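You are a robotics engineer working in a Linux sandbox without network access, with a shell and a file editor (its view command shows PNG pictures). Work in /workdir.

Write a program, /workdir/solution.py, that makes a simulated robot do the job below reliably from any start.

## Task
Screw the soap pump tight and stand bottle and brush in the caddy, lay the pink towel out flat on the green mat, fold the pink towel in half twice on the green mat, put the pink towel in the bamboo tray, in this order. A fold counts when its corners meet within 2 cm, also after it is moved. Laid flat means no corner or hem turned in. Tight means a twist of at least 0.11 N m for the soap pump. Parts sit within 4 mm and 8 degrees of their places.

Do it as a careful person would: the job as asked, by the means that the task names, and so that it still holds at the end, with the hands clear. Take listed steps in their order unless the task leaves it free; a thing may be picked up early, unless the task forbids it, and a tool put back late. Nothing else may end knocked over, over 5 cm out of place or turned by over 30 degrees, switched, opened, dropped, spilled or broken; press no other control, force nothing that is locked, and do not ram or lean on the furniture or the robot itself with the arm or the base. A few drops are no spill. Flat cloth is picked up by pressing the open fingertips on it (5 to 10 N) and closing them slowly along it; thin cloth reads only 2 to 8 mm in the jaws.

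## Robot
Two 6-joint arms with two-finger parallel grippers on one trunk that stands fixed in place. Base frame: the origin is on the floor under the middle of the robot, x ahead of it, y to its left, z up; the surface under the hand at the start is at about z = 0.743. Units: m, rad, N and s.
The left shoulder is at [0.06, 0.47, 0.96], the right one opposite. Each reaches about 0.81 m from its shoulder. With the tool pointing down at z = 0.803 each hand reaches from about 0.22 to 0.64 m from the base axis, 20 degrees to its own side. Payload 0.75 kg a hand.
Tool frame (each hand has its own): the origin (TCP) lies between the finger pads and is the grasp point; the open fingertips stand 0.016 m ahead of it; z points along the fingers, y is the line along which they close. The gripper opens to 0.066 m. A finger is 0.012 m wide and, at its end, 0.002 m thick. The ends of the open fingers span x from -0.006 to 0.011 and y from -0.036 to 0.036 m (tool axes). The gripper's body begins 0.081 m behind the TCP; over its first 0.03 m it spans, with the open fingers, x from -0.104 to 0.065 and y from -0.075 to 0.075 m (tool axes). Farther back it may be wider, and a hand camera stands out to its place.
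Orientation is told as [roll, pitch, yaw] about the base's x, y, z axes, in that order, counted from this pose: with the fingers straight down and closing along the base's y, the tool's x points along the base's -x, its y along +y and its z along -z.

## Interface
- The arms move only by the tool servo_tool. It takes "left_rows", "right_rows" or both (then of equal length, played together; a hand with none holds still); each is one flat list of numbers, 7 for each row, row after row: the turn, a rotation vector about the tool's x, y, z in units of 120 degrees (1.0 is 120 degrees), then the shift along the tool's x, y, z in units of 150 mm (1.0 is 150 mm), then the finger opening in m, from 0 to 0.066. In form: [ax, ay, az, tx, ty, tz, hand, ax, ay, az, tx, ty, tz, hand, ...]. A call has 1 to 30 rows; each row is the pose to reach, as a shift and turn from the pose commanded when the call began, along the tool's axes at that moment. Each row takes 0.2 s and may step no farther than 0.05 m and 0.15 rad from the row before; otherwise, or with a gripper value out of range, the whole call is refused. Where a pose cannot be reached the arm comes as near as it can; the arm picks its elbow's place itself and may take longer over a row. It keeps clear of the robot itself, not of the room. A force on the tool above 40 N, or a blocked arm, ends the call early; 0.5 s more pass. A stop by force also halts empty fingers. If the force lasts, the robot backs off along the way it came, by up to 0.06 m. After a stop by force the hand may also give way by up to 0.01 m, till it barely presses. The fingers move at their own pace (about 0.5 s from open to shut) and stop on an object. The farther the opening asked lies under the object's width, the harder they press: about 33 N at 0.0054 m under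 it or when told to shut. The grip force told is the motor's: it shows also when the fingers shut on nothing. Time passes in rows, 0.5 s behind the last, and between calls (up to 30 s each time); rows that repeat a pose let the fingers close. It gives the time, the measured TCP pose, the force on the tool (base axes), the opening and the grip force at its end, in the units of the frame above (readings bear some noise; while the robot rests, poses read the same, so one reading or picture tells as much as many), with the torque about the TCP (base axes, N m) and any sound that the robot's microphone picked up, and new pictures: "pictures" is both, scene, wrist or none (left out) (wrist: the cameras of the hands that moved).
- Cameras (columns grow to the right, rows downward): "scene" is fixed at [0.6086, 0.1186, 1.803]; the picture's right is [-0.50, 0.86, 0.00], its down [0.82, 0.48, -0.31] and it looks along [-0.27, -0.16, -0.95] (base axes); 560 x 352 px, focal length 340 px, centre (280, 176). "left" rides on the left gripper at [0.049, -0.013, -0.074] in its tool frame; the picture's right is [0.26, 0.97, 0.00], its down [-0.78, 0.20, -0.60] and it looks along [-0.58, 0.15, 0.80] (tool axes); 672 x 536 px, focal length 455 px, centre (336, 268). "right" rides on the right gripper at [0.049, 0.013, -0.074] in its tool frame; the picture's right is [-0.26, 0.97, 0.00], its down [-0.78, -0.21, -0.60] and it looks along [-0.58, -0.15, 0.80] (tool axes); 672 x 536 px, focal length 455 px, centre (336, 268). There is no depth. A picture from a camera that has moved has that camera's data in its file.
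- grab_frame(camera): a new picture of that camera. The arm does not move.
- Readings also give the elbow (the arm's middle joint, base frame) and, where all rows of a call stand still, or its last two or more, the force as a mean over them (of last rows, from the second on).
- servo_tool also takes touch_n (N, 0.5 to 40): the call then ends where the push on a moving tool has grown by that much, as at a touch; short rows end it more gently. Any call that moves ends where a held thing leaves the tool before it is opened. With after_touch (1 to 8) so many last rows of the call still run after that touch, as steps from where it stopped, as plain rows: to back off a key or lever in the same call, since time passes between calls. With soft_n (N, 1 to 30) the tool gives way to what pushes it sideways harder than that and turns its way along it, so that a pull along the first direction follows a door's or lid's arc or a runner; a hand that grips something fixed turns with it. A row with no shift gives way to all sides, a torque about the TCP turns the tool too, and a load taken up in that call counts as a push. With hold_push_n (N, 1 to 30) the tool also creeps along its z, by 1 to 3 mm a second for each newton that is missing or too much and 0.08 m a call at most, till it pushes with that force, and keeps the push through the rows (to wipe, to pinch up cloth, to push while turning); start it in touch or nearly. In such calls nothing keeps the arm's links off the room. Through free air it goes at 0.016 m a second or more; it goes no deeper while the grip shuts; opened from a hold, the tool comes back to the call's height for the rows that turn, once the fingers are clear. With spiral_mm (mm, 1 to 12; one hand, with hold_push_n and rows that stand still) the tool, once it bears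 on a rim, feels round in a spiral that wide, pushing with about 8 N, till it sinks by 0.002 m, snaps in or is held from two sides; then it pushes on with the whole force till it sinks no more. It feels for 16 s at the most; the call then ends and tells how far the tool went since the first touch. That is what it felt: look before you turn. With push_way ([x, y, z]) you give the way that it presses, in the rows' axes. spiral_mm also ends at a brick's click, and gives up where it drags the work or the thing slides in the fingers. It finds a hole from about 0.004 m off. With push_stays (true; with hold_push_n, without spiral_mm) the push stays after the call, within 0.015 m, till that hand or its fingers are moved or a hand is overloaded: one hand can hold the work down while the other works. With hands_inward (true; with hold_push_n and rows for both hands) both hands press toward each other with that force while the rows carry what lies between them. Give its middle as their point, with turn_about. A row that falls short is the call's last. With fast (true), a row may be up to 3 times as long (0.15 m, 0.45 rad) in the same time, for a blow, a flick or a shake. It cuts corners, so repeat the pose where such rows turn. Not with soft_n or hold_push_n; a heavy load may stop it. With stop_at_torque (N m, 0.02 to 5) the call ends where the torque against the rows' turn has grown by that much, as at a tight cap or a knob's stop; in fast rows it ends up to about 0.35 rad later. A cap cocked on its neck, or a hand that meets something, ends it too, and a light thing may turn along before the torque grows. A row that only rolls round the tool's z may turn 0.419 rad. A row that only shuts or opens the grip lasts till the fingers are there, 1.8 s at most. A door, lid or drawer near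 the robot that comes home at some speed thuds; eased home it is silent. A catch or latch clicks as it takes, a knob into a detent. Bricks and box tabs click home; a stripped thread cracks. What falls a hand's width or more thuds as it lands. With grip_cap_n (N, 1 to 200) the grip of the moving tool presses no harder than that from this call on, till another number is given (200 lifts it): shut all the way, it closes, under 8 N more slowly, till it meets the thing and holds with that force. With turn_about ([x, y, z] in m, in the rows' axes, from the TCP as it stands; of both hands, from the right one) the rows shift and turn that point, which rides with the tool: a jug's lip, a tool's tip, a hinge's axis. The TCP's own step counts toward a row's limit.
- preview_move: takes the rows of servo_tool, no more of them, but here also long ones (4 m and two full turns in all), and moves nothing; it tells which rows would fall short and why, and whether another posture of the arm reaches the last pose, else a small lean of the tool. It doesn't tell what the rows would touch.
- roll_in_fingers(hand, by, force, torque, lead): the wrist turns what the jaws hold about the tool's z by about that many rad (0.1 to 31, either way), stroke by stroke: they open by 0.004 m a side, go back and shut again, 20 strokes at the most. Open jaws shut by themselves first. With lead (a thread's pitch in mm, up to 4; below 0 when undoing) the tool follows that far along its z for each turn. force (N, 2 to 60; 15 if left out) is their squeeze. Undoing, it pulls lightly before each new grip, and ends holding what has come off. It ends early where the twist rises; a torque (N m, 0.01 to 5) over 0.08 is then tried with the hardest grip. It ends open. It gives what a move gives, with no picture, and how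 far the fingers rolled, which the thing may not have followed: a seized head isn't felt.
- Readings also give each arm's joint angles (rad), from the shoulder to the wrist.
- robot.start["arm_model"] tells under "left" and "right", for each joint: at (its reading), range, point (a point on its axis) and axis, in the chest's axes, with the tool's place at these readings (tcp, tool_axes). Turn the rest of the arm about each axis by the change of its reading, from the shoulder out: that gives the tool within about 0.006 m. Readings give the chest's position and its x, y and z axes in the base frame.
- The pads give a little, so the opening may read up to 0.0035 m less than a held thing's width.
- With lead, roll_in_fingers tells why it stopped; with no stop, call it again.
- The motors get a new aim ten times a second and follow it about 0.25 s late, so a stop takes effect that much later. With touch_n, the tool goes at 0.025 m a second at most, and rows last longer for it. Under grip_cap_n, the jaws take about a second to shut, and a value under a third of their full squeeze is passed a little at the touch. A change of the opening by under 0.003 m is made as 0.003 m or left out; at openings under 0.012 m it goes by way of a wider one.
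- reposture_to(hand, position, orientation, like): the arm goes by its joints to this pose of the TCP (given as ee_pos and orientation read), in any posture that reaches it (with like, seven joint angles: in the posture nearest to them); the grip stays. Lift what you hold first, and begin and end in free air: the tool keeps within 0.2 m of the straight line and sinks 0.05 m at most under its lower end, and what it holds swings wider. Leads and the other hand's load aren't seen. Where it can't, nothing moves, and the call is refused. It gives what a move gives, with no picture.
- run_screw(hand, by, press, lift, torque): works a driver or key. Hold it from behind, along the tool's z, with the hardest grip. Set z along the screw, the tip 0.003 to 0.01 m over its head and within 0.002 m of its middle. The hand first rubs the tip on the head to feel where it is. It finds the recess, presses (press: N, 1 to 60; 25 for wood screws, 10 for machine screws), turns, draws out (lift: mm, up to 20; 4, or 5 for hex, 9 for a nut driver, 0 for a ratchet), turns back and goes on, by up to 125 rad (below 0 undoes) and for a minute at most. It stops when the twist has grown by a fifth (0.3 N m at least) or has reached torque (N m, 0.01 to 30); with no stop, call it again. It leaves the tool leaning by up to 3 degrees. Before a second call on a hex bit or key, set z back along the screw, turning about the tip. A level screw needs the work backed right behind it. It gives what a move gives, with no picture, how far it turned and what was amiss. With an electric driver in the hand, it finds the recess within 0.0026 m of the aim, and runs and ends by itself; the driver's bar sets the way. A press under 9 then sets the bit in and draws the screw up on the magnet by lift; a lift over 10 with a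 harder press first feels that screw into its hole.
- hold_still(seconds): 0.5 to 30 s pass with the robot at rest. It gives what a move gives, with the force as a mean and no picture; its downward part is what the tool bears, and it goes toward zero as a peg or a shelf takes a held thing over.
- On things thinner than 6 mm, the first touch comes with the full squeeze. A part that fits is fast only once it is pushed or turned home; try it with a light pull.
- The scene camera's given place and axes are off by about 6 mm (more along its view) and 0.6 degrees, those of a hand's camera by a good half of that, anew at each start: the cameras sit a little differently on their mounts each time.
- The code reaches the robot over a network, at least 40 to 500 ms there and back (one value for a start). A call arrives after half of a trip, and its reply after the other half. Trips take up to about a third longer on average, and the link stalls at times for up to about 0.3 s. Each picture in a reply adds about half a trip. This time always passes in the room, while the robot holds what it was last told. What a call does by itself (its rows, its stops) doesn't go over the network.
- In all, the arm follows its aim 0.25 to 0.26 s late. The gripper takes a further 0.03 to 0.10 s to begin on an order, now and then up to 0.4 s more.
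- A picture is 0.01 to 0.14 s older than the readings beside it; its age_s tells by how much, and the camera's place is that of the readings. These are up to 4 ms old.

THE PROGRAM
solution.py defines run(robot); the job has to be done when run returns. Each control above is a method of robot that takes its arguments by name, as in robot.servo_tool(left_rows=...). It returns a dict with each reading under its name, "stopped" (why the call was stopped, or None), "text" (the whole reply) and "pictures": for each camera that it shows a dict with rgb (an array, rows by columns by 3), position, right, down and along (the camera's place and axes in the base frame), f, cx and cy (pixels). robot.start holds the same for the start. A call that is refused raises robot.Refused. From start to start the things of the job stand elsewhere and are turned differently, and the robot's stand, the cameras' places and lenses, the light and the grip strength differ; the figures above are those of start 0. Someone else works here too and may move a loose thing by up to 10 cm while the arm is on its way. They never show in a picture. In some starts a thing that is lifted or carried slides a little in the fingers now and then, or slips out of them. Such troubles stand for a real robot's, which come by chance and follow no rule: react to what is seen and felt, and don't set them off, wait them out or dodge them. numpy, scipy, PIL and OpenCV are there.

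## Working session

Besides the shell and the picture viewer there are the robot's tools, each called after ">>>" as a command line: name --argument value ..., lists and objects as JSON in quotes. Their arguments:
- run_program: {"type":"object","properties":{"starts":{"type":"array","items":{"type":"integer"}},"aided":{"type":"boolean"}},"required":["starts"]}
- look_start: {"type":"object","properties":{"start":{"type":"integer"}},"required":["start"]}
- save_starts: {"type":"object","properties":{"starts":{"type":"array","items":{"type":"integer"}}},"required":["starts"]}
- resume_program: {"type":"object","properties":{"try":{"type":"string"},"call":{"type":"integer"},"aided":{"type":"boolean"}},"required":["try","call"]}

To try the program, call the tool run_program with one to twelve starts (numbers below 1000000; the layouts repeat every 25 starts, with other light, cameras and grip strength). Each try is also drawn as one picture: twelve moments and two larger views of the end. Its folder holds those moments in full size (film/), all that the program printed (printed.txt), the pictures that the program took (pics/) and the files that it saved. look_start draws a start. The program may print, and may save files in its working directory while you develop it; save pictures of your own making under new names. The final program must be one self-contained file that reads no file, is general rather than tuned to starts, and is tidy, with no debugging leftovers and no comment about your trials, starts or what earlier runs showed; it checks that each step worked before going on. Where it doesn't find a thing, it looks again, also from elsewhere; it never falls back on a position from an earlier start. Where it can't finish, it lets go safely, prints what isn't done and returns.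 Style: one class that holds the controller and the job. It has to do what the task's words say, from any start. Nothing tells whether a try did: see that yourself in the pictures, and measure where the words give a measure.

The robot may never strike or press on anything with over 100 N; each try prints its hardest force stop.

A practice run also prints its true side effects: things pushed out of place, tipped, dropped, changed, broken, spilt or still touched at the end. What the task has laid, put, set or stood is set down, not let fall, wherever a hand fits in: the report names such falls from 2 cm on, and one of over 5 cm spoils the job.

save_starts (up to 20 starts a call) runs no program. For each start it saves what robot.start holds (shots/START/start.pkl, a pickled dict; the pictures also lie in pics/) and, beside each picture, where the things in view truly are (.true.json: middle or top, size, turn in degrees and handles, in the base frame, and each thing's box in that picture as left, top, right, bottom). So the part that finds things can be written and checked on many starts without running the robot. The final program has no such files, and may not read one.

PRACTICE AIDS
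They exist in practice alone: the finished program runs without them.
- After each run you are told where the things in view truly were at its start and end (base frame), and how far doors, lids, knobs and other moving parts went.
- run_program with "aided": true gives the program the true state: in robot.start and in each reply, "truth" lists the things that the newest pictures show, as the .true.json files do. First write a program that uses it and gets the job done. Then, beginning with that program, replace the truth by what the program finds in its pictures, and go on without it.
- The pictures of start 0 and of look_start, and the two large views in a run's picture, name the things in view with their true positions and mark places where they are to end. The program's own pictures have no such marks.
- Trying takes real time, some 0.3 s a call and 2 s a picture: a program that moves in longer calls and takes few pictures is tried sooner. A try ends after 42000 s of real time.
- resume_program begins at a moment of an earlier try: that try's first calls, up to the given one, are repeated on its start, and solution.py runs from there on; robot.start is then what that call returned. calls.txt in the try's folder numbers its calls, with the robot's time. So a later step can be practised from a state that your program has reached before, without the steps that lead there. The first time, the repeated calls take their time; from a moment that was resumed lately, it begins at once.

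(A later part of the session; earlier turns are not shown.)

```bash
cd /workdir/dev; cat src/a_head.py src/j_motion.py
```

```text
"""Screws the pump on the soap bottle, fills the caddy, then spreads, folds and stows the towel."""
from types import SimpleNamespace

import cv2
import numpy as np
from scipy.ndimage import binary_fill_holes, gaussian_filter1d, map_coordinates
from scipy.optimize import least_squares
from scipy.spatial.transform import Rotation

HANDS = ("left", "right")
SIDE = {"left": 1.0, "right": -1.0}
UP = np.array([0.0, 0.0, 1.0])
DOWNWARD = np.diag([-1.0, 1.0, -1.0])
OPEN = 0.066
TIP = 0.0165                # fingertips ahead of the TCP
PAD_X = 0.0025              # middle of the pads along the tool's x
TABLE_Z, MAT_Z = 0.740, 0.743
MAT_HALF = np.array([0.185, 0.26])
TOWEL = np.array([0.297, 0.435])
LAYER = 0.006               # thickness of the towel
FINGERTIP = np.array([0.0035, 0.0, TIP])
PRESS = 0.005               # aiming this far under a surface presses it with about 7 N
SAFE_Z = 0.94               # above everything on the table
PLATFORM_X, PLATFORM_Z = 0.175, 0.84
CELL = 0.002                # of the map of the table
GRID = np.stack(np.meshgrid(np.arange(0.17, 0.87, CELL), np.arange(-0.64, 0.46, CELL), 0.0, indexing="ij"), -1)[:, :, 0]

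# Straight edges of a finger as the hand's camera sees them (tool axes, y counted from the pad).
FINGER_EDGES = np.array([[[-1.25, 0.0, 16.5], [-21.7, 5.67, -40.0]],
                         [[-1.25, 0.0, 16.5], [2.8, 0.0, 16.7]],
                         [[8.42, 2.24, 16.9], [16.0, 17.8, -20.0]]]) / 1000
# Joint angles from which a hand's camera sees several edges of the mat.
SURVEY_POSTURES = np.array([[1.0, -0.3, 2.3, 0.0, 0.5, 2.0], [0.3, 0.6, 0.8, 0.9, 1.6, 1.5],
                            [1.1, -0.3, 2.3, -0.8, 1.0, 0.0], [0.0, 0.5, 1.4, 0.6, 1.9, -1.1],
                            [0.1, -0.7, 2.5, 0.5, 0.7, -2.6]])
PARK_POSTURE = np.array([-0.5, -0.45, 1.95, 0.0, 1.55, 0.0])
# Spots on the mat that suit the arms' reach: for the bottle, and for the pump lying and standing.
BOTTLE_SPOT, LYING_SPOT, STANDING_SPOT = np.array([[0.31, 0.03, MAT_Z], [0.33, 0.195, MAT_Z], [0.45, 0.11, MAT_Z]])


class Failure(Exception):
    """A step of the job could not be done."""


# ---------------------------------------------------------------- geometry

def turn(vector):
    return cv2.Rodrigues(np.asarray(vector, float))[0]


def turn_of(matrix):
    return Rotation.from_matrix(matrix).as_rotvec()


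def turn_between(first, second):
    axis = np.cross(first, second)
    return unit(axis) * np.arctan2(norm(axis), first @ second)


def resampled(rows, count):
    """So many rows in even steps along these, without the first."""
    times = np.linspace(0, len(rows) - 1, count + 1)[1:]
    return np.array([np.interp(times, np.arange(len(rows)), column) for column in rows.T]).T


def about_z(angle):
    c, s = np.cos(angle), np.sin(angle)
    return np.array([[c, -s, 0], [s, c, 0], [0, 0, 1]])


def about_y(angle):
    c, s = np.cos(angle), np.sin(angle)
    return np.array([[c, 0, s], [0, 1, 0], [-s, 0, c]])


def norm(vector):
    return np.linalg.norm(vector, axis=-1)


def unit(vector):
    return vector / (norm(vector)[..., None] + 1e-12)


def wrap(angle, period=2 * np.pi):
    return (angle + period / 2) % period - period / 2


def heading(vector):
    return np.arctan2(vector[1], vector[0])


def level(angle):
    return np.array([np.cos(angle), np.sin(angle), 0.0])


def at_height(point, z):
    return np.array([point[0], point[1], z])


def tool_axes(yaw, lean=0.0, toward=None):
    """Fingers down and turned by yaw, then swung by lean toward a heading (default: the yaw)."""
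    toward = yaw if toward is None else toward
    return turn(lean * level(toward - np.pi / 2)) @ about_z(yaw) @ DOWNWARD


def arm_links(model, chest):
    """Link lengths and joint senses of an arm, from the robot's own description."""
    points, axes, angles = np.array(model["point"]), np.array(model["axis"]), np.array(model["at"])
    upper, fore, hand = points[3] - points[1], points[5] - points[3], model["tcp"] - points[5]
    sense = np.sign([axes[0, 2], 1, 1, axes[4] @ fore, 1, axes[6] @ hand])
    bend = np.arctan2(upper @ level(angles[0] * sense[0]), upper[2]) - angles[1]
    return SimpleNamespace(shoulder=points[1] + chest, upper=norm(upper), bend=bend, fore=norm(fore),
                           hand=norm(hand), sense=sense, limits=np.delete(model["range"], 2, 0))


def arm_points(links, joints):
    """Elbow, wrist, TCP and tool axes at these joint angles."""
    a = joints * links.sense
    waist = about_z(a[0])
    elbow = links.shoulder + links.upper * (waist @ about_y(a[1] + links.bend))[:, 2]
    forearm = waist @ about_y(a[1] + a[2])
    wrist = elbow + links.fore * forearm[:, 2]
    axes = forearm @ about_z(a[3]) @ about_y(a[4]) @ about_z(a[5])
    return elbow, wrist, wrist + links.hand * axes[:, 2], axes


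def forward(links, joints):
    return arm_points(links, joints)[2:]


def inverse(links, position, axes, near, margin=0.0):
    """The joint angles nearest to `near` that give this pose; None where there are none."""
    reach = position - links.hand * axes[:, 2] - links.shoulder
    radius, span = np.hypot(reach[0], reach[1]), norm(reach)
    cosine = (links.upper ** 2 + span ** 2 - links.fore ** 2) / (2 * links.upper * span)
    if abs(cosine) > 1:
        return None
    upper = np.arctan2(radius, reach[2]) - np.arccos(cosine)
    fore = np.arctan2(radius - links.upper * np.sin(upper), reach[2] - links.upper * np.cos(upper))
    rest = (about_z(heading(reach)) @ about_y(fore)).T @ axes
    options = []
    for flip in (1, -1):
        roll = np.arctan2(flip * rest[1, 2], flip * rest[0, 2])
        pitch = flip * np.arccos(np.clip(rest[2, 2], -1, 1))
        spin = heading(((about_z(roll) @ about_y(pitch)).T @ rest)[:, 0])
        joints = links.sense * [heading(reach), upper - links.bend, fore - upper + links.bend, roll, pitch, spin]
        if np.all(joints > links.limits[:, 0] + margin) and np.all(joints < links.limits[:, 1] - margin):
            options.append(joints)
    return min(options, key=lambda joints: norm(joints - near), default=None)


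def sag_and_friction(links, joints):
    """How far each soft joint hangs from its command, and half the width of its friction band."""
    elbow, wrist, tcp, _ = arm_points(links, joints)
    out = level(joints[0] * links.sense[0])
    r_elbow, r_wrist, r_tcp = ((point - links.shoulder) @ out for point in (elbow, wrist, tcp))
    on_shoulder = 7.6 * r_elbow + 7.6 * r_wrist + 3.9 * r_tcp
    on_elbow = 7.6 * (r_wrist - r_elbow) + 3.9 * (r_tcp - r_elbow)
    sag = np.array([0, 3.4 * on_shoulder, 1.5 * on_elbow, 0, 0, 0])
    band = np.array([3, 3 + 2.2 * abs(on_shoulder), 5 + 2 * abs(on_elbow), 4, 6, 4])
    return sag / 1000, band / 1000


# ---------------------------------------------------------------- pictures

def project(view, points):
    local = (points - view.position) @ view.axes
    return local[..., :2] / np.maximum(local[..., 2:], 1e-3) * view.f + view.centre


def rays(view, pixels):
    flat = (np.asarray(pixels, float) - view.centre) / view.f
    return np.concatenate([flat, np.ones(flat.shape[:-1] + (1,))], -1) @ view.axes.T


def on_plane(view, pixels, z):
    ray = rays(view, pixels)
    return view.position + ray * ((z - view.position[2]) / np.minimum(ray[..., 2:], -1e-3))


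def shifted(view, change):
    """The view with its camera moved and turned by a small change (base axes)."""
    return SimpleNamespace(**{**vars(view), "position": view.position + change[:3],
                              "axes": turn(change[3:6]) @ view.axes})


def sample(image, pixels):
    where = [pixels[..., 1], pixels[..., 0]]
    if image.ndim == 2:
        return map_coordinates(image, where, order=1, mode="nearest")
    return np.stack([map_coordinates(plane, where, order=1, mode="nearest") for plane in np.moveaxis(image, 2, 0)], -1)


def within(image, pixels, border=2):
    return np.all((pixels >= border) & (pixels <= np.array(image.shape[1::-1]) - 1 - border), axis=-1)


def colours(rgb, white=1.0, blur=0.8):
    """Brightness, redness and blueness (both as logarithms against green) of a picture."""
    image = (cv2.GaussianBlur(rgb.astype(np.float32), (0, 0), blur) + 2) / np.float32(white)
    return image[..., 1], np.log(image[..., 0] / image[..., 1]), np.log(image[..., 2] / image[..., 1])


def opened(mask, size):
    return cv2.morphologyEx(mask.astype(np.uint8), cv2.MORPH_OPEN, np.ones((size, size), np.uint8))


def blobs(mask, least):
    """The connected parts of a mask with at least so many pixels, the largest first."""
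    count, labels, stats, _ = cv2.connectedComponentsWithStats(mask.astype(np.uint8))
    order = sorted(range(1, count), key=lambda k: -stats[k, cv2.CC_STAT_AREA])
    return [labels == k for k in order if stats[k, cv2.CC_STAT_AREA] >= least]


def outline(mask):
    contours = cv2.findContours(mask.astype(np.uint8), cv2.RETR_EXTERNAL, cv2.CHAIN_APPROX_NONE)[0]
    return max(contours, key=len)[:, 0].astype(float)


def peak_places(profiles):
    """For each row, where its highest value lies, to a fraction of a sample."""
    best = np.clip(np.argmax(profiles, 1), 1, profiles.shape[1] - 2)
    before, top, after = (profiles[np.arange(len(best)), best + k] for k in (-1, 0, 1))
    return best + np.clip(0.5 * (before - after) / np.minimum(before - 2 * top + after, -1e-9), -1, 1)


def green_mask(rgb):
    bright, red, blue = colours(rgb, blur=1.0)
    return opened((red + blue < -0.28) & (red < -0.08) & (red > -0.55) & (blue < -0.04) & (bright > 28), 5)


def mat_border(rgb, reach):
    """Pixels on the border between the green mat and the table, and the table's colour there."""
    image = cv2.GaussianBlur(rgb.astype(np.float32), (0, 0), 1.0) + 2
    steps = np.linspace(-reach, reach, 21)
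    pixels, table = [np.zeros((0, 2))], [np.zeros((0, 3))]
    for part in blobs(green_mask(rgb), 1500):
        border = gaussian_filter1d(outline(part), 3, axis=0, mode="wrap")
        normal = unit(np.roll(border, -3, 0) - np.roll(border, 3, 0))[::5, ::-1] * [-1, 1]
        lines = border[::5, None] + normal[:, None] * steps[:, None]
        seen = sample(image, lines)
        inner, outer = seen[:, :3, 0].mean(1), seen[:, -4:].mean(1)
        good = within(rgb, lines).all(1) & (outer[:, 0] > 1.6 * inner) & (outer.max(1) < 1.3 * outer.min(1))
        place = (peak_places(np.gradient(seen[..., 0], axis=1)) - 10) * reach / 10
        pixels.append((border[::5] + normal * place[:, None])[good])
        table.append(outer[good])
    return np.vstack(pixels), np.vstack(table)


def mat_corners(mat):
    flat = np.array([[-1, -1], [1, -1], [1, 1], [-1, 1]]) * MAT_HALF @ about_z(mat[2])[:2, :2].T + mat[:2]
    return np.c_[flat, np.full(4, MAT_Z)]


def border_misfit(view, pixels, mat):
    """Distance in pixels from each border pixel to the nearest edge of the mat."""
    corners = mat_corners(mat) - view.position
    planes = np.cross(corners, np.roll(corners, -1, 0))
    misfit = rays(view, pixels) @ (planes / norm((planes @ view.axes)[:, :2])[:, None]).T * view.f
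    return misfit[np.arange(len(misfit)), np.argmin(np.abs(misfit), 1)]


def finger_edges(opening):
    edges = FINGER_EDGES + [0, opening / 2, 0]
    return np.vstack([edges, edges * [1, -1, 1]])


def fit_mount(camera, image):
    """Corrects a hand camera's place in the tool frame from the open fingers' outline in a picture."""
    edges, change = finger_edges(OPEN), np.zeros(6)
    which = np.repeat(np.arange(6), [40, 8, 40] * 2)
    along = np.concatenate([np.linspace(0.1, 1, 40), np.linspace(0.3, 1.6, 8), np.linspace(0.1, 1, 40)] * 2)
    points = edges[which, 0] + (edges[which, 1] - edges[which, 0]) * along[:, None]
    inside = np.array([[0.004, sign * (OPEN / 2 + 0.003), -0.005] for sign in np.repeat([1, -1], 3)])

    def lines(view):
        ends = project(view, edges)
        normal = unit(ends[:, 1] - ends[:, 0])[:, ::-1] * [-1, 1]
        return ends[:, 0], normal * np.sign(np.sum((ends[:, 0] - project(view, inside)) * normal, 1))[:, None]

    for reach in (50, 20, 6, 3):
        view = shifted(camera, change)
        steps = np.arange(-reach, reach + 0.1, 0.5)
        start, normal = project(view, points), lines(view)[1][which]
        across = start[:, None] + normal[:, None] * steps[:, None]
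        seen = sample(image, across)
        rise = np.gradient(np.log(seen + 10) if reach > 6 else seen, axis=1)
        good = within(image, start, 8) & (seen[:, -1] > 1.3 * seen.min(1))
        found = start + normal * (peak_places(rise) * 0.5 - reach)[:, None]

        def misfit(x):
            origin, outward = lines(shifted(camera, x))
            distance = np.sum((found - origin[which]) * outward[which], 1)
            return np.r_[distance[good], x / ([0.006] * 3 + [0.008] * 3)]

        change = least_squares(misfit, change, loss="soft_l1" if reach > 6 else "cauchy",
                               f_scale=max(reach / 20, 0.5), x_scale=0.002).x
    return shifted(camera, change)


class Job:
    """The controller of both arms, and the steps of the job."""

    def __init__(self, robot):
        self.robot = robot
        self.reading = robot.start
        self.arm = {hand: self.describe_arm(hand) for hand in HANDS}
        self.white = {}
        self.scene_error = np.zeros(6)
        self.mat = None
        self.things = {}
        self.held = None
        self.cargo = None

    def describe_arm(self, hand):
        start, side = self.robot.start, SIDE[hand]
        links = arm_links(start["arm_model"][hand], np.array(start["chest position"]))
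        joints = np.delete(start[hand + "_joint angles"], 2)
        right, along = unit(np.array([0.2558 * side, 0.9667, 0])), unit(np.array([-0.577, 0.1526 * side, 0.8024]))
        picture = start["pictures"][hand]
        camera = SimpleNamespace(position=np.array([0.0485, -0.013 * side, -0.074]),
                                 axes=np.c_[right, np.cross(along, right), along], f=picture["f"],
                                 centre=np.array([picture["cx"], picture["cy"]]) - 0.5)
        return SimpleNamespace(links=links, camera=camera, offset=np.zeros(6), goal=joints, command=joints,
                               way=np.zeros(6), bias=np.zeros((2, 6)), sure=False, opening=start[hand + "_grip_width"])

    # ------------------------------------------------------------ where the arms are

    def read_joints(self, hand):
        """Joint angles as the motors tell them, refined by the more finely resolved pose reading."""
        rough = np.delete(self.reading[hand + "_joint angles"], 2)
        axes = Rotation.from_euler("xyz", self.reading[hand + "_orientation"]).as_matrix() @ DOWNWARD
        fine = inverse(self.arm[hand].links, np.array(self.reading[hand + "_ee_pos"]), axes, rough, -0.1)
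        return fine if fine is not None and np.abs(fine - rough).max() < 0.006 else rough

    def joints(self, hand):
        return self.read_joints(hand) + self.arm[hand].offset

    def pose(self, hand):
        return forward(self.arm[hand].links, self.joints(hand))
< truncated lines 341-350 >
...s None else near, margin)

    def outward(self, hand, point):
        return heading(point - self.arm[hand].links.shoulder)

    def within_reach(self, hand, position, axes):
        links = self.arm[hand].links
        slack = links.upper + links.fore - norm(position - links.hand * axes[:, 2] - links.shoulder)
        return slack > 0.015 and self.solve(hand, position, axes) is not None

    # ------------------------------------------------------------ moving

    def line(self, hand, position, axes=None, step=0.035, start=None):
        """Joint angles along a straight line to a pose."""
        joints = self.arm[hand].goal if start is None else start
        origin, first = forward(self.arm[hand].links, joints)
        swing = np.zeros(3) if axes is None else turn_of(axes @ first.T)
        count = 1 + int(max(norm(position - origin) / step, norm(swing) / (3.5 * step)))
        path = []
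        for share in np.arange(1, count + 1) / count:
            joints = self.solve(hand, origin + share * (position - origin), turn(share * swing) @ first, joints, 0.06)
            if joints is None:
                raise Failure(f"the {hand} hand cannot reach {np.round(position, 3)}")
            path.append(joints)
        return path

    def arc(self, hand, joints, step=0.04, start=None):
        """Joint angles along a straight line in joint space."""
        first = self.arm[hand].goal if start is None else start
        poses = [forward(self.arm[hand].links, first + share * (joints - first)) for share in np.linspace(0, 1, 9)]
        pace = max(max(norm(b[0] - a[0]) / step, norm(turn_of(b[1] @ a[1].T)) / (3.4 * step))
                   for a, b in zip(poses, poses[1:]))
        count = 1 + int(max(8 * pace, np.abs(joints - first).max() / 0.25))
        return list(first + np.arange(1, count + 1)[:, None] / count * (joints - first))

    def commands(self, hand, path):
        """The joint commands that make the sagging, sticking joints follow a path."""
        arm = self.arm[hand]
        previous, way, result = self.joints(hand), arm.way, []
        for joints in path:
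            way = np.clip(way + (joints - previous) / 0.004, -1, 1)
            sag, band = sag_and_friction(arm.links, joints)
            bias = arm.bias[0] * (1 - way) / 2 + arm.bias[1] * (1 + way) / 2
            result.append(np.clip(joints - arm.offset - sag + way * band - bias,
                                  arm.links.limits[:, 0] + 0.01, arm.links.limits[:, 1] - 0.01))
            previous = joints
        arm.way = way
        return result

    def follow(self, paths, openings=None, free=True, **options):
        """Plays joint paths of one or both hands together. Returns why the robot stopped, if it did."""
        count = max(len(path) for path in paths.values())
        tracks = {}
        for hand, path in paths.items():
            arm = self.arm[hand]
            path = list(path) + [path[-1]] * (count - len(path))
            wanted = np.broadcast_to((openings or {}).get(hand, arm.opening), count)
            tracks[hand] = np.c_[[arm.command] + self.commands(hand, path), np.r_[wanted[0], wanted]]
            arm.goal, arm.opening = path[-1], float(wanted[-1])
        stopped = self.play(tracks, **options)
        for hand in paths:
            arm = self.arm[hand]
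            if stopped or "hold_push_n" in options or "soft_n" in options:
                arm.goal = self.joints(hand)
            elif free:
                error = np.clip(self.joints(hand) - arm.goal, -0.03, 0.03) * (np.abs(arm.way) == 1)
                arm.bias = np.clip(arm.bias + error * np.where([arm.way < 0, arm.way > 0], 1.0, 0.4), -0.05, 0.05)
        return stopped

    def play(self, tracks, turn_limit=0.145, **options):
        """Sends tracks of joint commands and openings, split into steps and calls that the robot accepts."""
        pieces = 1
        for hand, track in tracks.items():
            poses = [forward(self.arm[hand].links, row[:6]) for row in track]
            pieces = np.maximum(pieces, [1 + int(max(norm(b[0] - a[0]) / 0.048, norm(turn_of(b[1] @ a[1].T)) / turn_limit))
                                         for a, b in zip(poses, poses[1:])])
        times = np.concatenate([k + np.arange(1, n + 1) / n for k, n in enumerate(pieces)])
        for first in range(0, len(times), 30):
            sent, rows = {}, {}
            for hand, track in tracks.items():
                arm = self.arm[hand]
                sent[hand] = np.array([np.interp(times[first:first + 30], np.arange(len(track)), column)
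                                       for column in track.T]).T
                origin, frame = forward(arm.links, arm.command)
                rows[hand + "_rows"] = []
                for row in sent[hand]:
                    position, axes = forward(arm.links, row[:6])
                    rows[hand + "_rows"] += np.r_[turn_of(frame.T @ axes) / np.radians(120),
                                                  (position - origin) @ frame / 0.15, np.clip(row[6], 0, OPEN)].tolist()
            self.reading = self.robot.servo_tool(**rows, **options)
            stopped = self.reading["stopped"] or ("out of reach" if "out of reach" in self.reading["text"] else None)
            for hand in tracks:
                self.track_command(hand, sent[hand][:, :6], stopped, options)
            if stopped:
                return stopped
        return None

    def track_command(self, hand, sent, stopped, options):
        """Works out what the arm is now commanded to, also where a call ended early or gave way."""
        arm = self.arm[hand]
        yielded = "hold_push_n" in options or "soft_n" in options
        if not stopped and not yielded:
            arm.command = sent[-1]
            return
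        joints = self.read_joints(hand)
        neutral = joints - sag_and_friction(arm.links, joints)[0]
        command = sent[-1]
        if stopped:
            track = np.vstack([arm.command, sent])
            dense = np.vstack([np.linspace(a, b, 20) for a, b in zip(track, track[1:])])
            command = dense[np.argmin(norm((dense - neutral) * [1, 1, 1, 0.3, 0.3, 0.3]))]
        if yielded:
            position, axes = forward(arm.links, neutral)
            position = position + axes[:, 2] * (0.009 + options.get("hold_push_n", 0) / 1400)
            estimate = inverse(arm.links, position, forward(arm.links, command)[1], command, -0.1)
            command = neutral if estimate is None else estimate
        arm.command, arm.way, arm.bias, arm.sure = command, np.zeros(6), arm.bias - arm.bias.mean(0), False

    def resync(self, hand):
        """In free air, makes the arm's command exactly what the controller takes it to be."""
        arm = self.arm[hand]
        position, axes = forward(arm.links, arm.command)
        try:
            self.reading = self.robot.reposture_to(
                hand=hand, position=position.tolist(), like=np.insert(arm.command, 2, 0).tolist(),
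                orientation=Rotation.from_matrix(axes @ DOWNWARD).as_euler("xyz").tolist())
        except self.robot.Refused:
            return
        arm.bias, arm.sure = arm.bias - arm.bias.mean(0), True

    def move(self, hand, position, axes=None, opening=None, step=0.035, **options):
        return self.follow({hand: self.line(hand, position, axes, step)},
                           None if opening is None else {hand: opening}, **options)

    def swing(self, hand, position, axes, opening=None):
        """Goes to a pose through free air by the shortest way of the joints."""
        joints = self.solve(hand, position, axes)
        if joints is None:
            raise Failure(f"the {hand} hand cannot reach {np.round(position, 3)}")
        for _ in range(2):
            stopped = self.follow({hand: self.arc(hand, joints)}, None if opening is None else {hand: opening})
            if self.arm[hand].sure:
                break
            self.resync(hand)
        return stopped

    def travel(self, hand, position, axes, opening=None):
        """Goes to a pose over the top of whatever stands on the table."""
        here, frame = self.goal(hand)
        if norm((position - here)[:2]) < 0.03 and norm(turn_of(axes @ frame.T)) < 0.3 and self.arm[hand].sure:
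            return self.move(hand, position, axes, opening)
        if here[2] < SAFE_Z - 0.01:
            self.move(hand, self.pulled_in(hand, at_height(here, SAFE_Z), frame), step=0.045)
        self.swing(hand, self.pulled_in(hand, at_height(position, max(position[2], SAFE_Z)), axes), axes, opening)
        if position[2] < SAFE_Z:
            self.move(hand, position)

    def pulled_in(self, hand, position, axes):
        """A position, brought nearer to the shoulder if it is out of reach."""
        for pull in np.arange(0, 0.15, 0.005):
            nearer = position - pull * level(self.outward(hand, position))
            if self.within_reach(hand, nearer, axes):
                return nearer
        return position

    def settle(self, hand, sideways=0.001, upright=0.003, tries=6):
        """Nudges the command until the tool really stands at its goal."""
        for _ in range(tries):
            error = self.pose(hand)[0] - self.goal(hand)[0]
            if norm(error[:2]) < sideways and abs(error[2]) < upright:
                return
            self.follow({hand: [self.arm[hand].goal]})

    def set_fingers(self, hand, opening, rows=3, **options):
        """Moves the fingers and leaves the arm's command as it is."""
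        arm = self.arm[hand]
        arm.opening = opening
        self.play({hand: np.tile(np.r_[arm.command, opening], (rows + 1, 1))}, **options)
        if "hold_push_n" in options:
            arm.goal = self.joints(hand)
        return self.width(hand)

    def roll(self, hand, angle, pace=0.38, **options):
        """Turns only the last joint, clockwise as the hand sees it. Returns the angle turned, and any stop."""
        arm = self.arm[hand]
        sense, before = arm.links.sense[5], self.read_joints(hand)[5]
        track = np.tile(np.r_[arm.command, arm.opening], (2 + int(abs(angle) / pace), 1))
        track[:, 5] += np.linspace(0, angle * sense, len(track))
        stopped = self.play({hand: track}, 0.41, **options)
        arm.goal = np.r_[arm.goal[:5], self.joints(hand)[5]]
        return (self.read_joints(hand)[5] - before) * sense, stopped

    def roll_room(self, hand):
        """How far the last joint can still be turned back (negative) and on."""
        arm = self.arm[hand]
        return np.sort((arm.links.limits[5] + [0.12, -0.12] - arm.command[5]) * arm.links.sense[5])

    def park(self, *hands):
        self.follow({hand: self.arc(hand, PARK_POSTURE) for hand in hands})

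    # ------------------------------------------------------------ cameras

    def hand_view(self, hand, joints):
        camera = self.arm[hand].camera
        position, axes = forward(self.arm[hand].links, joints)
        return SimpleNamespace(position=position + axes @ camera.position, axes=axes @ camera.axes,
                               f=camera.f, centre=camera.centre, name=hand)

    def look(self, name):
        """A new picture with its camera's corrected place."""
        reply = self.robot.grab_frame(camera=name)
        self.reading = {**self.reading, **reply}
        picture = reply["pictures"][name]
        if name == "scene":
            view = SimpleNamespace(position=np.array(picture["position"]), f=picture["f"], name=name,
                                   axes=np.c_[picture["right"], picture["down"], picture["along"]],
                                   centre=np.array([picture["cx"], picture["cy"]]) - 0.5)
            view = shifted(view, self.scene_error)
        else:
            view = self.hand_view(name, self.joints(name))
            view.opening, view.mount = self.width(name), self.arm[name].camera
        view.rgb, view.white = picture["rgb"], self.white.get(name)
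        return view

    def calibrate(self):
        """Finds the mat, the cameras' true places and the joints' zero errors from the mat's edges."""
        for hand in HANDS:
            self.resync(hand)
        self.follow({hand: self.line(hand, at_height(self.goal(hand)[0], 1.05)) for hand in HANDS},
                    dict.fromkeys(HANDS, OPEN))
        shots = {hand: [] for hand in HANDS}
        for posture in SURVEY_POSTURES:
            self.follow({hand: self.arc(hand, posture) + [posture] for hand in HANDS})
            for hand in HANDS:
                rgb = self.look(hand).rgb
                shots[hand].append((self.read_joints(hand), rgb, *mat_border(rgb, 5)))
        self.park(*HANDS)
        scene = self.look("scene")
        border, table = mat_border(scene.rgb, 3)
        if len(border) < 30:
            raise Failure("the green mat is not in view")
        self.white["scene"] = np.median(table, 0)
        for hand in HANDS:
            table = np.vstack([shot[3] for shot in shots[hand]])
            self.white[hand] = np.median(table, 0)
            mean = np.mean([shot[1][..., 1] for shot in shots[hand]], 0, dtype=np.float32)
            self.arm[hand].camera = fit_mount(self.arm[hand].camera, cv2.GaussianBlur(mean, (0, 0), 1))
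        self.fit_arms(shots, scene, border)

    def fit_arms(self, shots, scene, border):
        flat = on_plane(scene, border, MAT_Z)[:, :2]
        middle, size, angle = cv2.minAreaRect(flat.astype(np.float32))
        first = np.r_[middle, wrap(np.radians(angle) + (size[0] > size[1]) * np.pi / 2, np.pi)]
        cameras = {hand: self.arm[hand].camera for hand in HANDS}
        spread = np.r_[[0.05] * 3, [0.008] * 3, [0.01] * 3,
                       ([0.02, 0.008, 0.008, 0.03, 0.03, 0.04] + [0.0003] * 3 + [0.002] * 3) * 2]

        def misfit(x):
            mat = first + x[:3]
            parts = [x / spread * 3, border_misfit(shifted(scene, x[3:9]), border, mat)]
            for hand, own in zip(HANDS, x[9:].reshape(2, 12)):
                self.arm[hand].camera = shifted(cameras[hand], own[6:])
                parts += [border_misfit(self.hand_view(hand, joints + own[:6]), pixels[::2], mat)
                          for joints, _, pixels, _ in shots[hand]]
            return np.concatenate(parts)

        def robust(x, scale):
            values = misfit(x)
            seen = values[len(x):]
            return np.r_[values[:len(x)], np.sign(seen) * scale * np.sqrt(np.log1p((seen / scale) ** 2))]

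        x = np.zeros(len(spread))
        for scale in (20, 5, 1.5):
            x = least_squares(robust, x, args=(scale,), x_scale=spread, max_nfev=12).x
        if np.median(np.abs(misfit(x))) > 1.5:
            raise Failure("the cameras do not agree on where the mat is")
        self.mat, self.scene_error = first + x[:3], x[3:9]
        for hand, own in zip(HANDS, x[9:].reshape(2, 12)):
            self.arm[hand].offset = own[:6]
            self.arm[hand].goal = self.arm[hand].goal + own[:6]
```

```bash
cd /workdir/dev; sed -n 38,55p src/j_motion.py; cat src/c_cloth.py; cat src/p_towel.py
```

```text
    def pose(self, hand):
        return forward(self.arm[hand].links, self.joints(hand))

    def goal(self, hand):
        return forward(self.arm[hand].links, self.arm[hand].goal)

    def width(self, hand):
        return self.reading[hand + "_grip_width"]

    def solve(self, hand, position, axes, near=None, margin=0.11):
        arm = self.arm[hand]
        return inverse(arm.links, position, axes, arm.goal if near is None else near, margin)

    def outward(self, hand, point):
        return heading(point - self.arm[hand].links.shoulder)

    def within_reach(self, hand, position, axes):

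# ---------------------------------------------------------------- the towel in pictures

def finger_mask(view):
    """The part of a hand camera's picture that its own fingers hide."""
    mask = np.zeros(view.rgb.shape[:2], np.uint8)
    if view.name != "scene":
        for edges in finger_edges(view.opening).reshape(2, 3, 2, 3):
            ends = project(view.mount, edges)
            far = ends[:, 0] + 2000 * unit(ends[:, 1] - ends[:, 0])
            cv2.fillConvexPoly(mask, cv2.convexHull(np.int32([ends[0, 0], ends[2, 0], far[0], far[2]])), 1)
    return cv2.dilate(mask, np.ones((13, 13), np.uint8)) > 0


def pink_mask(view):
    bright, red, blue = colours(view.rgb, view.white)
    pink = (red > 0.12) & (red + blue > 0.14) & (blue > -0.12) & (bright * np.expm1(red) > 0.05)
    return (opened(pink, 3) > 0) & ~finger_mask(view)


def cell_places(cells):
    return np.asarray(cells, float)[..., ::-1] * CELL + GRID[0, 0, :2]


def cloth_map(views, z):
    """Two maps of the table: where the towel is, and where it surely is not. Later views overrule earlier ones."""
    cloth, bare = np.zeros((2,) + GRID.shape[:2], bool)
    for view in views:
        pixels = project(view, GRID + z * UP)
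        pink = pink_mask(view)
        bright = colours(view.rgb, view.white)[0]
        clear = ((green_mask(view.rgb) > 0) | (bright > 0.5)) & ~finger_mask(view)
        known = cv2.morphologyEx((clear | pink).astype(np.uint8), cv2.MORPH_CLOSE, np.ones((7, 7), np.uint8))
        known = within(pink, pixels) & (sample(known.astype(np.float32), pixels) > 0.99)
        pink = sample(pink.astype(np.float32), pixels) > 0.5
        cloth, bare = np.where(known, pink, cloth), np.where(known, ~pink, bare)
    parts = blobs(cloth, 150)
    if not parts:
        raise Failure("the towel is not in view")
    return binary_fill_holes(parts[0]), bare


def cloth_tip(cloth, direction, near=None):
    """The point of the cloth that lies farthest in a direction, and the way from it into the cloth."""
    points = GRID[cloth]
    if near is not None:
        points = points[norm(points[:, :2] - near[:2]) < 0.06]
    if len(points) < 50:
        raise Failure("the towel's corner is not in view")
    for _ in range(2):
        tip = points[np.argsort(points @ direction)[-3:]].mean(0)
        direction = unit(tip - points[norm(points - tip) < 0.035].mean(0))
        points = points[norm(points - tip) < 0.05]
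    return tip, -direction

def sheet_of(cloth):
    """The smallest rectangle round the cloth: its pose and size, and the cloth's own corners in it."""
    points = GRID[cloth] + MAT_Z * UP
    axes = about_z(wrap(np.radians(cv2.minAreaRect(np.float32(points[:, :2]))[2]), np.pi / 2))
    local = points @ axes
    low, high = np.percentile(local, [0.5, 99.5], axis=0)
    corners = {(i, k): points[np.argsort(local @ [i, k, 0])[-3:]].mean(0) for i in (-1, 1) for k in (-1, 1)}
    return SimpleNamespace(middle=axes @ (low + high) / 2, axes=axes, size=(high - low)[:2] / 0.99 + CELL,
                           corners=corners, points=points, area=len(points) * CELL ** 2)


def corner_angle(sheet, corner):
    """The angle between the cloth's two edges at a corner."""
    distance = norm(sheet.points - sheet.corners[corner])
    return np.sum((distance > 0.04) & (distance < 0.08)) * CELL ** 2 / ((0.08 ** 2 - 0.04 ** 2) / 2)


def has_open_edge(sheet, side):
    """Whether a whole long edge with two free corners lies on the near (-1) or far (1) side."""
    length = norm(sheet.corners[side, 1] - sheet.corners[side, -1])
    return abs(length - TOWEL[1] + 0.015) < 0.035 and all(1.25 < corner_angle(sheet, (side, k)) < 2.0 for k in (-1, 1))


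def lies_flat(sheet):
    """Whether the cloth shows the towel's full size, with four sharp corners."""
    gaps = [norm(corner - sheet.middle - sheet.axes @ [i * TOWEL[0] / 2, k * TOWEL[1] / 2, 0])
            for (i, k), corner in sheet.corners.items()]
    return sheet.area > 0.96 * TOWEL.prod() and max(gaps) < 0.016


def midline(view, sheet, axis, spot, z):
    """How far the line halfway between two opposite edges lies from a spot, as a hand's camera sees them."""
    cloth, bare = cloth_map([view], z)
    edge = (GRID[cloth & (cv2.dilate(bare.view(np.uint8), np.ones((3, 3), np.uint8)) > 0)] - spot) @ sheet.axes
    centre, places = (sheet.middle - spot) @ sheet.axes, []
    for side in (-1, 1):
        near = edge[(np.abs(edge[:, axis] - centre[axis] - side * sheet.size[axis] / 2) < 0.015)
                    & (np.abs(edge[:, 1 - axis] - centre[1 - axis]) < sheet.size[1 - axis] / 2 - 0.02)]
        if len(near) < 10:
            return centre[axis]
        places.append(np.mean(near[np.argsort(np.abs(near[:, 1 - axis]))[:40], axis]))
    return np.mean(places)



    # ------------------------------------------------------------ holding cloth

    def fingertip(self, hand):
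        position, axes = self.goal(hand)
        return position + axes @ FINGERTIP

    def spin(self, hand):
        """How far the hand is rolled against the plane of its arm."""
        arm = self.arm[hand]
        return -arm.goal[5] * arm.links.sense[5] - arm.goal[3] * arm.links.sense[3] * np.cos(arm.goal[4])

    def unleaned(self, hand):
        """The tool's axes as they are turned now, but with the fingers straight down."""
        axes = self.goal(hand)[1]
        return turn(turn_between(axes[:, 2], -UP)) @ axes

    def reaching(self, hand, tip, axes):
        """These tool axes, swung outward just enough for the fingertips to reach a point."""
        hinge = level(self.outward(hand, tip) - np.pi / 2)
        for lean in np.radians(np.arange(0, 120, 3)):
            leaned = turn(lean * hinge) @ axes
            if self.within_reach(hand, tip - leaned @ FINGERTIP, leaned):
                return leaned
        raise Failure(f"the {hand} hand cannot reach {np.round(tip, 3)}")

    def pinch_axes(self, hand, tip, closing, freedom=0.0, roll=0.0):
        """A tool that closes about along a heading; roll lowers the finger that lies toward that heading."""
        out = self.outward(hand, tip)
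        options = sorted(((lean, off, flip) for lean in np.radians(np.arange(-20, 53, 4)) for flip in (0, np.pi)
                          for off in np.linspace(-freedom, freedom, 7 if freedom else 1)),
                         key=lambda option: abs(option[0]) + 0.7 * abs(option[1]) + 0.1 * option[2])
        for margin in (0.012, 0.0):
            for lean, off, flip in options:
                yaw = out + wrap(closing + off - np.pi / 2 - out, np.pi)
                axes = turn(roll * level(closing + off + np.pi / 2)) @ tool_axes(yaw + flip, lean, yaw)
                if abs(wrap(yaw + flip - out)) < 2.2 and all(
                        self.has_room(tip + 0.012 * UP + shift * level(closing) - axes @ FINGERTIP, axes, 0.0, None, margin, hand)
                        for shift in (-0.012, 0.012)):
                    return axes
        raise Failure(f"the {hand} hand cannot reach {np.round(tip, 3)}")

    def trace(self, tips, axes=None, step=0.03, **options):
        """Leads the fingertips of one or both hands through lists of points, in step with each other."""
        legs = {hand: [] for hand in tips}
        for hand, points in tips.items():
            joints = self.arm[hand].goal
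            for point, frame in zip(points, axes[hand] if axes else [self.unleaned(hand)] * len(points)):
                frame = self.reaching(hand, point, frame)
                leg = np.array([joints] + self.line(hand, point - frame @ FINGERTIP, frame, step / 3, joints))
                legs[hand].append(leg)
                joints = leg[-1]
        counts = [round(max(max(1, (len(leg) - 1) * max(1 / 3, np.abs(np.diff(leg, axis=0)).max() / 0.28)) for leg in both))
                  for both in zip(*legs.values())]
        return self.follow({hand: [row for leg, count in zip(legs[hand], counts) for row in resampled(leg, count)]
                            for hand in tips}, **options)

    def carry_cloth(self, tips, axes=None, step=0.04):
        stopped = self.trace(tips, axes, step)
        if not all(self.holds_cloth(hand) for hand in tips):
            raise Failure("the towel slipped from the fingers")
        if stopped:
            raise Failure("the towel could not be moved")

    def come_over(self, grips):
        """Brings open hands through free air to above their grips."""
        paths = {}
        for hand, (tip, _, axes) in grips.items():
            top = at_height(tip, SAFE_Z)
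            frame = self.reaching(hand, top, axes)
            paths[hand] = self.arc(hand, self.solve(hand, top - frame @ FINGERTIP, frame))
        self.follow(paths, dict.fromkeys(grips, OPEN))
        for hand in grips:
            if not self.arm[hand].sure:
                self.resync(hand)

    def rise(self, *hands):
        self.trace({hand: [at_height(self.fingertip(hand), max(SAFE_Z, self.fingertip(hand)[2]))] for hand in hands}, step=0.045)

    def slide_fingers(self, ends, opening, rows, **options):
        """Moves the fingers steadily to an opening while the fingertips' middle goes to a point."""
        paths, openings = {}, {}
        for hand, end in ends.items():
            axes, first = self.goal(hand)[1], self.arm[hand].goal
            last = self.line(hand, end - axes @ FINGERTIP)[-1]
            paths[hand] = list(resampled(np.array([first, last]), rows)) + [last] * 2
            openings[hand] = np.r_[np.linspace(self.arm[hand].opening, opening, rows + 1)[1:], opening, opening]
        return self.follow(paths, openings, free=False, **options)

    def press(self, tips, axes, opening):
        """Lowers the fingertips toward points until they press on something. Returns how much higher that was."""
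        axes = {hand: [frame] * 2 for hand, frame in axes.items()}
        self.trace({hand: [tip + 0.04 * UP, tip + 0.015 * UP] for hand, tip in tips.items()}, axes,
                   openings=dict.fromkeys(tips, opening))
        rise = dict.fromkeys(tips, -PRESS)
        for _ in range(3):
            self.trace({hand: [tip + rise[hand] * UP] for hand, tip in tips.items()}, axes, 0.008, free=False)
            errors = {hand: self.pose(hand)[0][2] - self.goal(hand)[0][2] - PRESS for hand in tips}
            self.say("press", mm(list(errors.values())), [mm(self.pose(hand)[0] - self.goal(hand)[0]).tolist() for hand in tips])
            rise = {hand: rise[hand] + errors[hand] for hand in tips}
            if min(errors.values()) > -0.0025:
                break
        return rise

    def pinch(self, grips, span=0.054, layers=1):
        """Presses the open fingertips on the cloth and closes them along it.

        A grip is (middle of the open fingertips, where they are to meet, tool axes)."""
        top = {hand: (LAYER * layers + 0.005 * abs(frame[2, 0])) * UP for hand, (_, _, frame) in grips.items()}
        rise = self.press({hand: grip[0] + top[hand] for hand, grip in grips.items()},
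                          {hand: grip[2] for hand, grip in grips.items()}, span)
        self.slide_fingers({hand: grip[1] + top[hand] + rise[hand] * UP for hand, grip in grips.items()}, 0.0, 10, grip_cap_n=200)
        self.trace({hand: [self.fingertip(hand) + 0.03 * UP] for hand in grips},
                   {hand: [grip[2]] for hand, grip in grips.items()}, 0.015)
        self.say("width", [float(mm(self.width(hand))) for hand in grips])
        return all(self.holds_cloth(hand) for hand in grips)

    def top_grip(self, hand, point, closing, freedom=0.0):
        point = at_height(point, MAT_Z)
        return point, point, self.pinch_axes(hand, point, closing, freedom)

    def edge_grip(self, hand, edge, outward, span=0.054, roll=0.1, freedom=0.0):
        """A grip in which one finger holds the cloth down while the other sweeps its edge up against it."""
        edge = at_height(edge, MAT_Z)
        axes = self.pinch_axes(hand, edge - 0.035 * outward, heading(outward), freedom, roll)
        across = axes[:, 1] * np.sign(axes[:, 1] @ outward)
        outer = edge + 0.006 * unit(at_height(across, 0))
        return outer - span / 2 * across - LAYER * UP, at_height(outer - span * across, MAT_Z) - 0.002 * UP, axes

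    def holds_cloth(self, hand):
        return 0.001 < self.width(hand) < 0.03

    def lay_down(self, ends, way, drop, axes=None, lean=0.0):
        """Lifts the held cloth clear and lays it down, trailing behind the hands as they go one way to their ends."""
        axes = axes or {hand: self.unleaned(hand) for hand in ends}
        starts = {hand: at_height(end - (drop + 0.03) * way, MAT_Z + drop) for hand, end in ends.items()}
        self.carry_cloth({hand: [at_height(self.fingertip(hand), start[2] + 0.05), start + 0.06 * UP - 0.01 * way]
                          for hand, start in starts.items()}, {hand: [self.unleaned(hand), axes[hand]] for hand in ends})
        self.tw()
        leaned = {hand: turn(lean * np.cross(UP, way)) @ axes[hand] for hand in ends}
        self.carry_cloth({hand: [starts[hand] + 0.01 * UP + 0.01 * way, end - 0.03 * way + 0.02 * UP, end]
                          for hand, end in ends.items()}, {hand: [axes[hand], leaned[hand], leaned[hand]] for hand in ends}, 0.025)
        self.tw()

    def release_cloth(self, ways, opening):
        """Opens the hands so that only the finger on one side moves, and lifts them."""
        across = {hand: self.goal(hand)[1][:, 1] for hand in ways}
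        self.slide_fingers({hand: self.fingertip(hand) + opening / 2 * np.sign(across[hand] @ way) * at_height(across[hand], 0)
                            for hand, way in ways.items()}, opening, 5)
        self.rise(*ways)

    def watch(self, hand, target, distance, slant=0.4, bearing=None):
        """A picture of a target from a hand's camera, taken as steeply as the arm allows."""
        camera = self.arm[hand].camera
        bearing = self.outward(hand, target) if bearing is None else bearing
        for slant in np.arange(slant, 1.7, 0.05):
            ahead, axes = tool_axes(bearing, slant)[:, 2], tool_axes(bearing, slant - 0.62)
            axes = turn(turn_between(axes @ camera.axes[:, 2], ahead)) @ axes
            position = target - distance * ahead - axes @ camera.position
            if self.within_reach(hand, position, axes):
                break
        self.travel(hand, position, axes, OPEN)
        return self.look(hand)

    def on_mat(self, x, y, z=0.0):
        return at_height(self.mat, MAT_Z) + about_z(self.mat[2]) @ [x, y, z]

    def survey(self, layers=1):
        """The towel as the scene camera shows it with the arms out of the way."""
        self.park(*HANDS)
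        sheet = sheet_of(cloth_map([self.look("scene")], MAT_Z + LAYER * (layers + 1) / 4)[0])
        self.say("sheet", mm(sheet.middle), mm(sheet.size), "area %.3f" % (sheet.area / TOWEL.prod()), np.round([corner_angle(sheet, c) for c in sheet.corners], 2), [has_open_edge(sheet, s) for s in (-1, 1)], lies_flat(sheet)); self.tw()
        return sheet

    # ------------------------------------------------------------ spreading the towel

    def grab_heap(self, sheet):
        """Takes the towel anywhere. Returns the hand that holds it."""
        middle = sheet.points.mean(0)
        hand = "left" if middle[1] > 0.05 else "right"
        for attempt in range(3):
            cloth = cloth_map([self.watch(hand, middle, 0.42)], MAT_Z + 0.015)[0]
            depth = cv2.distanceTransform(cloth.astype(np.uint8), cv2.DIST_L2, 5) * CELL
            points = GRID[depth > min(0.025 + 0.015 * attempt, 0.8 * depth.max())]
            point = points[np.argmin(norm(points - [0.4, 0.2 * SIDE[hand], 0]))]
            if self.pinch({hand: self.top_grip(hand, point, self.outward(hand, point) + np.pi / 2, 0.4)}, layers=2):
                return hand
        raise Failure("the towel could not be picked up")

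    def hanging_length(self, hand, watcher):
        """Lifts the towel clear by one hand; the other's camera measures how far it hangs down."""
        side = SIDE[hand]
        top = np.array([0.35, 0.06 * side, 1.37])
        self.carry_cloth({hand: [(self.fingertip(hand) + top) / 2, top]}, step=0.045)
        view = self.watch(watcher, top - 0.4 * UP, 0.42, 1.42, 1.3 * side)
        parts = blobs(pink_mask(view), 500)
        if not parts:
            raise Failure("the towel slipped from the fingers")
        ray, ahead = rays(view, outline(parts[0])), unit(at_height(top - view.position, 0))
        points = view.position + ray * ((top - view.position) @ ahead / (ray @ ahead))[:, None]
        return top[2] - points[:, 2].min()

    def take_lowest_corner(self, hand, taker, length, inset):
        """Trails the hanging towel's lowest corner on the mat, where the other hand pinches it."""
        side = SIDE[hand]
        first = np.array([0.35, -0.06 * side, MAT_Z + length + 0.015])
        self.carry_cloth({hand: [first, first + [0, 0.26 * side, -0.19]]}, step=0.035)
        spot = at_height(first + [0, 0.04 * side, 0], MAT_Z)
        for attempt in range(3):
            view = self.watch(taker, spot, 0.33, 0.6, 1.3 * side)
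            tip, inward = cloth_tip(cloth_map([view], MAT_Z + 0.005)[0], -side * level(np.pi / 2))
            self.say("corner", taker, mm(tip), inward)
            if self.pinch({taker: self.top_grip(taker, tip + (inset + 0.005 * attempt) * inward, heading(inward) + np.pi / 2, 0.6)}):
                return
        raise Failure("the towel's corner could not be picked up")

    def take_diagonal(self, sheet):
        """Passes the towel from hand to hand until they hold opposite corners. Returns the length between them."""
        hand = self.grab_heap(sheet)
        for count in range(7):
            other = HANDS[hand == "left"]
            length = self.hanging_length(hand, other)
            self.say("length", length); self.tw()
            found = length > (0.48 if count else 0.5)
            self.take_lowest_corner(hand, other, length, 0.09 if count == 3 and not found else 0.025)
            if found:
                return length - 0.025
            self.carry_cloth({other: [np.array([0.35, 0.06 * SIDE[other], 1.05])]}, step=0.045)
            self.set_fingers(hand, OPEN)
            hand = other
        raise Failure("the towel's corners were not found")

    def lay_out(self, side, height, axes=None):
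        """Lays the towel on the mat by the corners of a long edge, which ends on the near (-1) or far (1) side."""
        ahead = np.clip(0.385 - self.mat[0], -0.022, 0.022) + side * (TOWEL[0] / 2 - 0.035)
        self.lay_down({hand: self.on_mat(ahead, SIDE[hand] * (TOWEL[1] / 2 - 0.035) - 0.02, height) for hand in HANDS},
                      side * level(self.mat[2]), TOWEL[0] - 0.03, axes)
        self.release_cloth({hand: np.array([side, SIDE[hand], 0]) for hand in HANDS}, 0.05)

    def shake_out(self, sheet):
        """Finds opposite corners, lays the towel down by them, and changes one for a corner of a long edge."""
        span = min(self.take_diagonal(sheet) - 0.01, 0.465)
        self.lay_down({hand: np.array([0.51, self.mat[1] - 0.04 + SIDE[hand] * span / 2, MAT_Z + 0.02]) for hand in HANDS},
                      level(0), 0.235)
        self.release_cloth({"left": level(np.pi / 2)}, 0.05)
        for _ in range(3):
            view = self.watch("left", np.array([0.3, self.mat[1] + 0.03, MAT_Z]), 0.33)
            tip, inward = cloth_tip(cloth_map([view], MAT_Z + 0.005)[0], level(np.radians(160)))
            self.say("flap", mm(tip), inward)
            if self.pinch({"left": self.edge_grip("left", tip + 0.003 * inward, -inward, freedom=0.6)}):
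                return self.lay_out(-1, 0.016)
        raise Failure("the towel's corner could not be picked up")

    def lay_again(self, sheet, side):
        """Lifts the towel by the two free corners of a long edge, so that whatever is turned in falls open."""
        along = unit(sheet.corners[side, 1] - sheet.corners[side, -1])
        grips = {hand: self.edge_grip(hand, sheet.corners[side, SIDE[hand]],
                                      unit(SIDE[hand] * along + side * np.cross(along, UP)), freedom=0.3) for hand in HANDS}
        self.come_over(grips)
        if not self.pinch(grips):
            raise Failure("the towel's corners could not be picked up")
        swing = about_z(self.mat[2] + np.pi / 2 - heading(along))
        self.lay_out(side, self.option("pin", 0.004, 0.012), {hand: swing @ self.unleaned(hand) for hand in HANDS})

    def spread_towel(self):
        """Returns the towel once it lies flat on the mat."""
        side = 1
        for _ in range(6):
            sheet = self.survey()
            if lies_flat(sheet) and np.all(np.abs(sheet.points - self.on_mat(0, 0))[:, :2] < MAT_HALF + 0.004):
                return sheet
            sides = [one for one in (side, -side) if has_open_edge(sheet, one)]
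            if sides:
                self.lay_again(sheet, sides[0])
            else:
                self.shake_out(sheet)
            side = -sides[0] if sides else 1
        raise Failure("the towel does not come to lie flat")

    def drop_towel(self):
        """After a step has failed: lowers what the hands still hold onto the mat, and lets go."""
        holding = [hand for hand in HANDS if self.holds_cloth(hand)]
        for hand in HANDS:
            if hand not in holding:
                self.set_fingers(hand, OPEN)
                self.rise(hand)
                self.park(hand)
        if holding:
            self.rise(*holding)
            apart = (len(holding) - 1) * 0.13
            self.trace({hand: [self.on_mat(0, SIDE[hand] * (apart or 0.08), height) for height in (0.3, 0.05)] for hand in holding})
            self.release_cloth({hand: SIDE[hand] * level(np.pi / 2) for hand in holding}, OPEN)

    # ------------------------------------------------------------ folding the towel

    def fold_long(self, sheet):
        """Lifts the towel by its long middle line, so that the halves hang together, and lays it down doubled."""
        across, along = sheet.axes[:, 0], sheet.axes[:, 1]
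        half = TOWEL[1] / 2 - self.option("inset", 0.02, 0.05)
        grips = {hand: self.top_grip(hand, sheet.middle + SIDE[hand] * half * along, heading(across)) for hand in HANDS}
        self.come_over(grips)
        for hand, (spot, _, axes) in grips.items():
            shift = midline(self.look(hand), sheet, 0, spot, MAT_Z + LAYER / 2)
            self.say("midline", hand, mm(shift), "spot", mm(spot))
            grips[hand] = spot + shift * across, spot + shift * across, axes
        if not self.pinch(grips):
            raise Failure("the towel could not be picked up")
        self.tw()
        swing = about_z(self.mat[2]) @ sheet.axes.T
        self.lay_down({hand: self.on_mat(0.345 - self.mat[0], SIDE[hand] * half - 0.02, 0.02) for hand in HANDS},
                      -level(self.mat[2]), TOWEL[0] / 2 - 0.025, {hand: swing @ self.unleaned(hand) for hand in HANDS},
                      self.option("lean", 0.0, 0.5))
        self.release_cloth(dict.fromkeys(HANDS, -level(0)), 0.03)

    def fold_across(self, sheet):
        """Lifts the doubled towel by its middle and lays it down fourfold."""
        along = sheet.axes[:, 1]
        shift = midline(self.watch("right", sheet.middle, 0.42, 0.2, 0.0), sheet, 1, sheet.middle, MAT_Z + LAYER)
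        self.say("midline", mm(shift), "spot", mm(sheet.middle))
        grips = {"right": self.top_grip("right", sheet.middle + shift * along, heading(along))}
        self.come_over(grips)
        if not self.pinch(grips, OPEN, 2):
            raise Failure("the towel could not be picked up")
        self.tw()
        self.lay_down({"right": at_height(self.on_mat(0.39 - self.mat[0], -0.11), MAT_Z + 0.032)}, -level(self.mat[2] + np.pi / 2),
                      TOWEL[1] / 2 - 0.03, {"right": about_z(self.mat[2]) @ sheet.axes.T @ self.unleaned("right")},
                      self.option("lean", 0.0, 0.5))
        self.release_cloth({"right": -level(np.pi / 2)}, 0.04)

    def stow(self, sheet):
        """Takes the folded towel by its last fold and lays it in the tray."""
        if not self.notice(self.look("scene"), TRAY):
            raise Failure("the tray was not found")
        along, (floor, frame) = sheet.axes[:, 1], self.things[TRAY.name]
        roll = self.option("roll", 0.75, 0.3)
        grips = {"right": self.edge_grip("right", sheet.middle - sheet.size[1] / 2 * along, -along, OPEN, roll)}
        self.come_over(grips)
        if not self.pinch(grips, OPEN):
            raise Failure("the towel could not be picked up")
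        self.tw()
        way = frame[:, 0] * np.sign(frame[0, 0])
        self.lay_down({"right": at_height(floor + (TOWEL[1] / 4 - 0.03) * way, MAT_Z + 0.035)}, way, TOWEL[1] / 2 - 0.03,
                      {"right": about_z(heading(way) - heading(-along)) @ self.unleaned("right")}, 0.3)
        self.release_cloth({"right": way}, 0.04)
```

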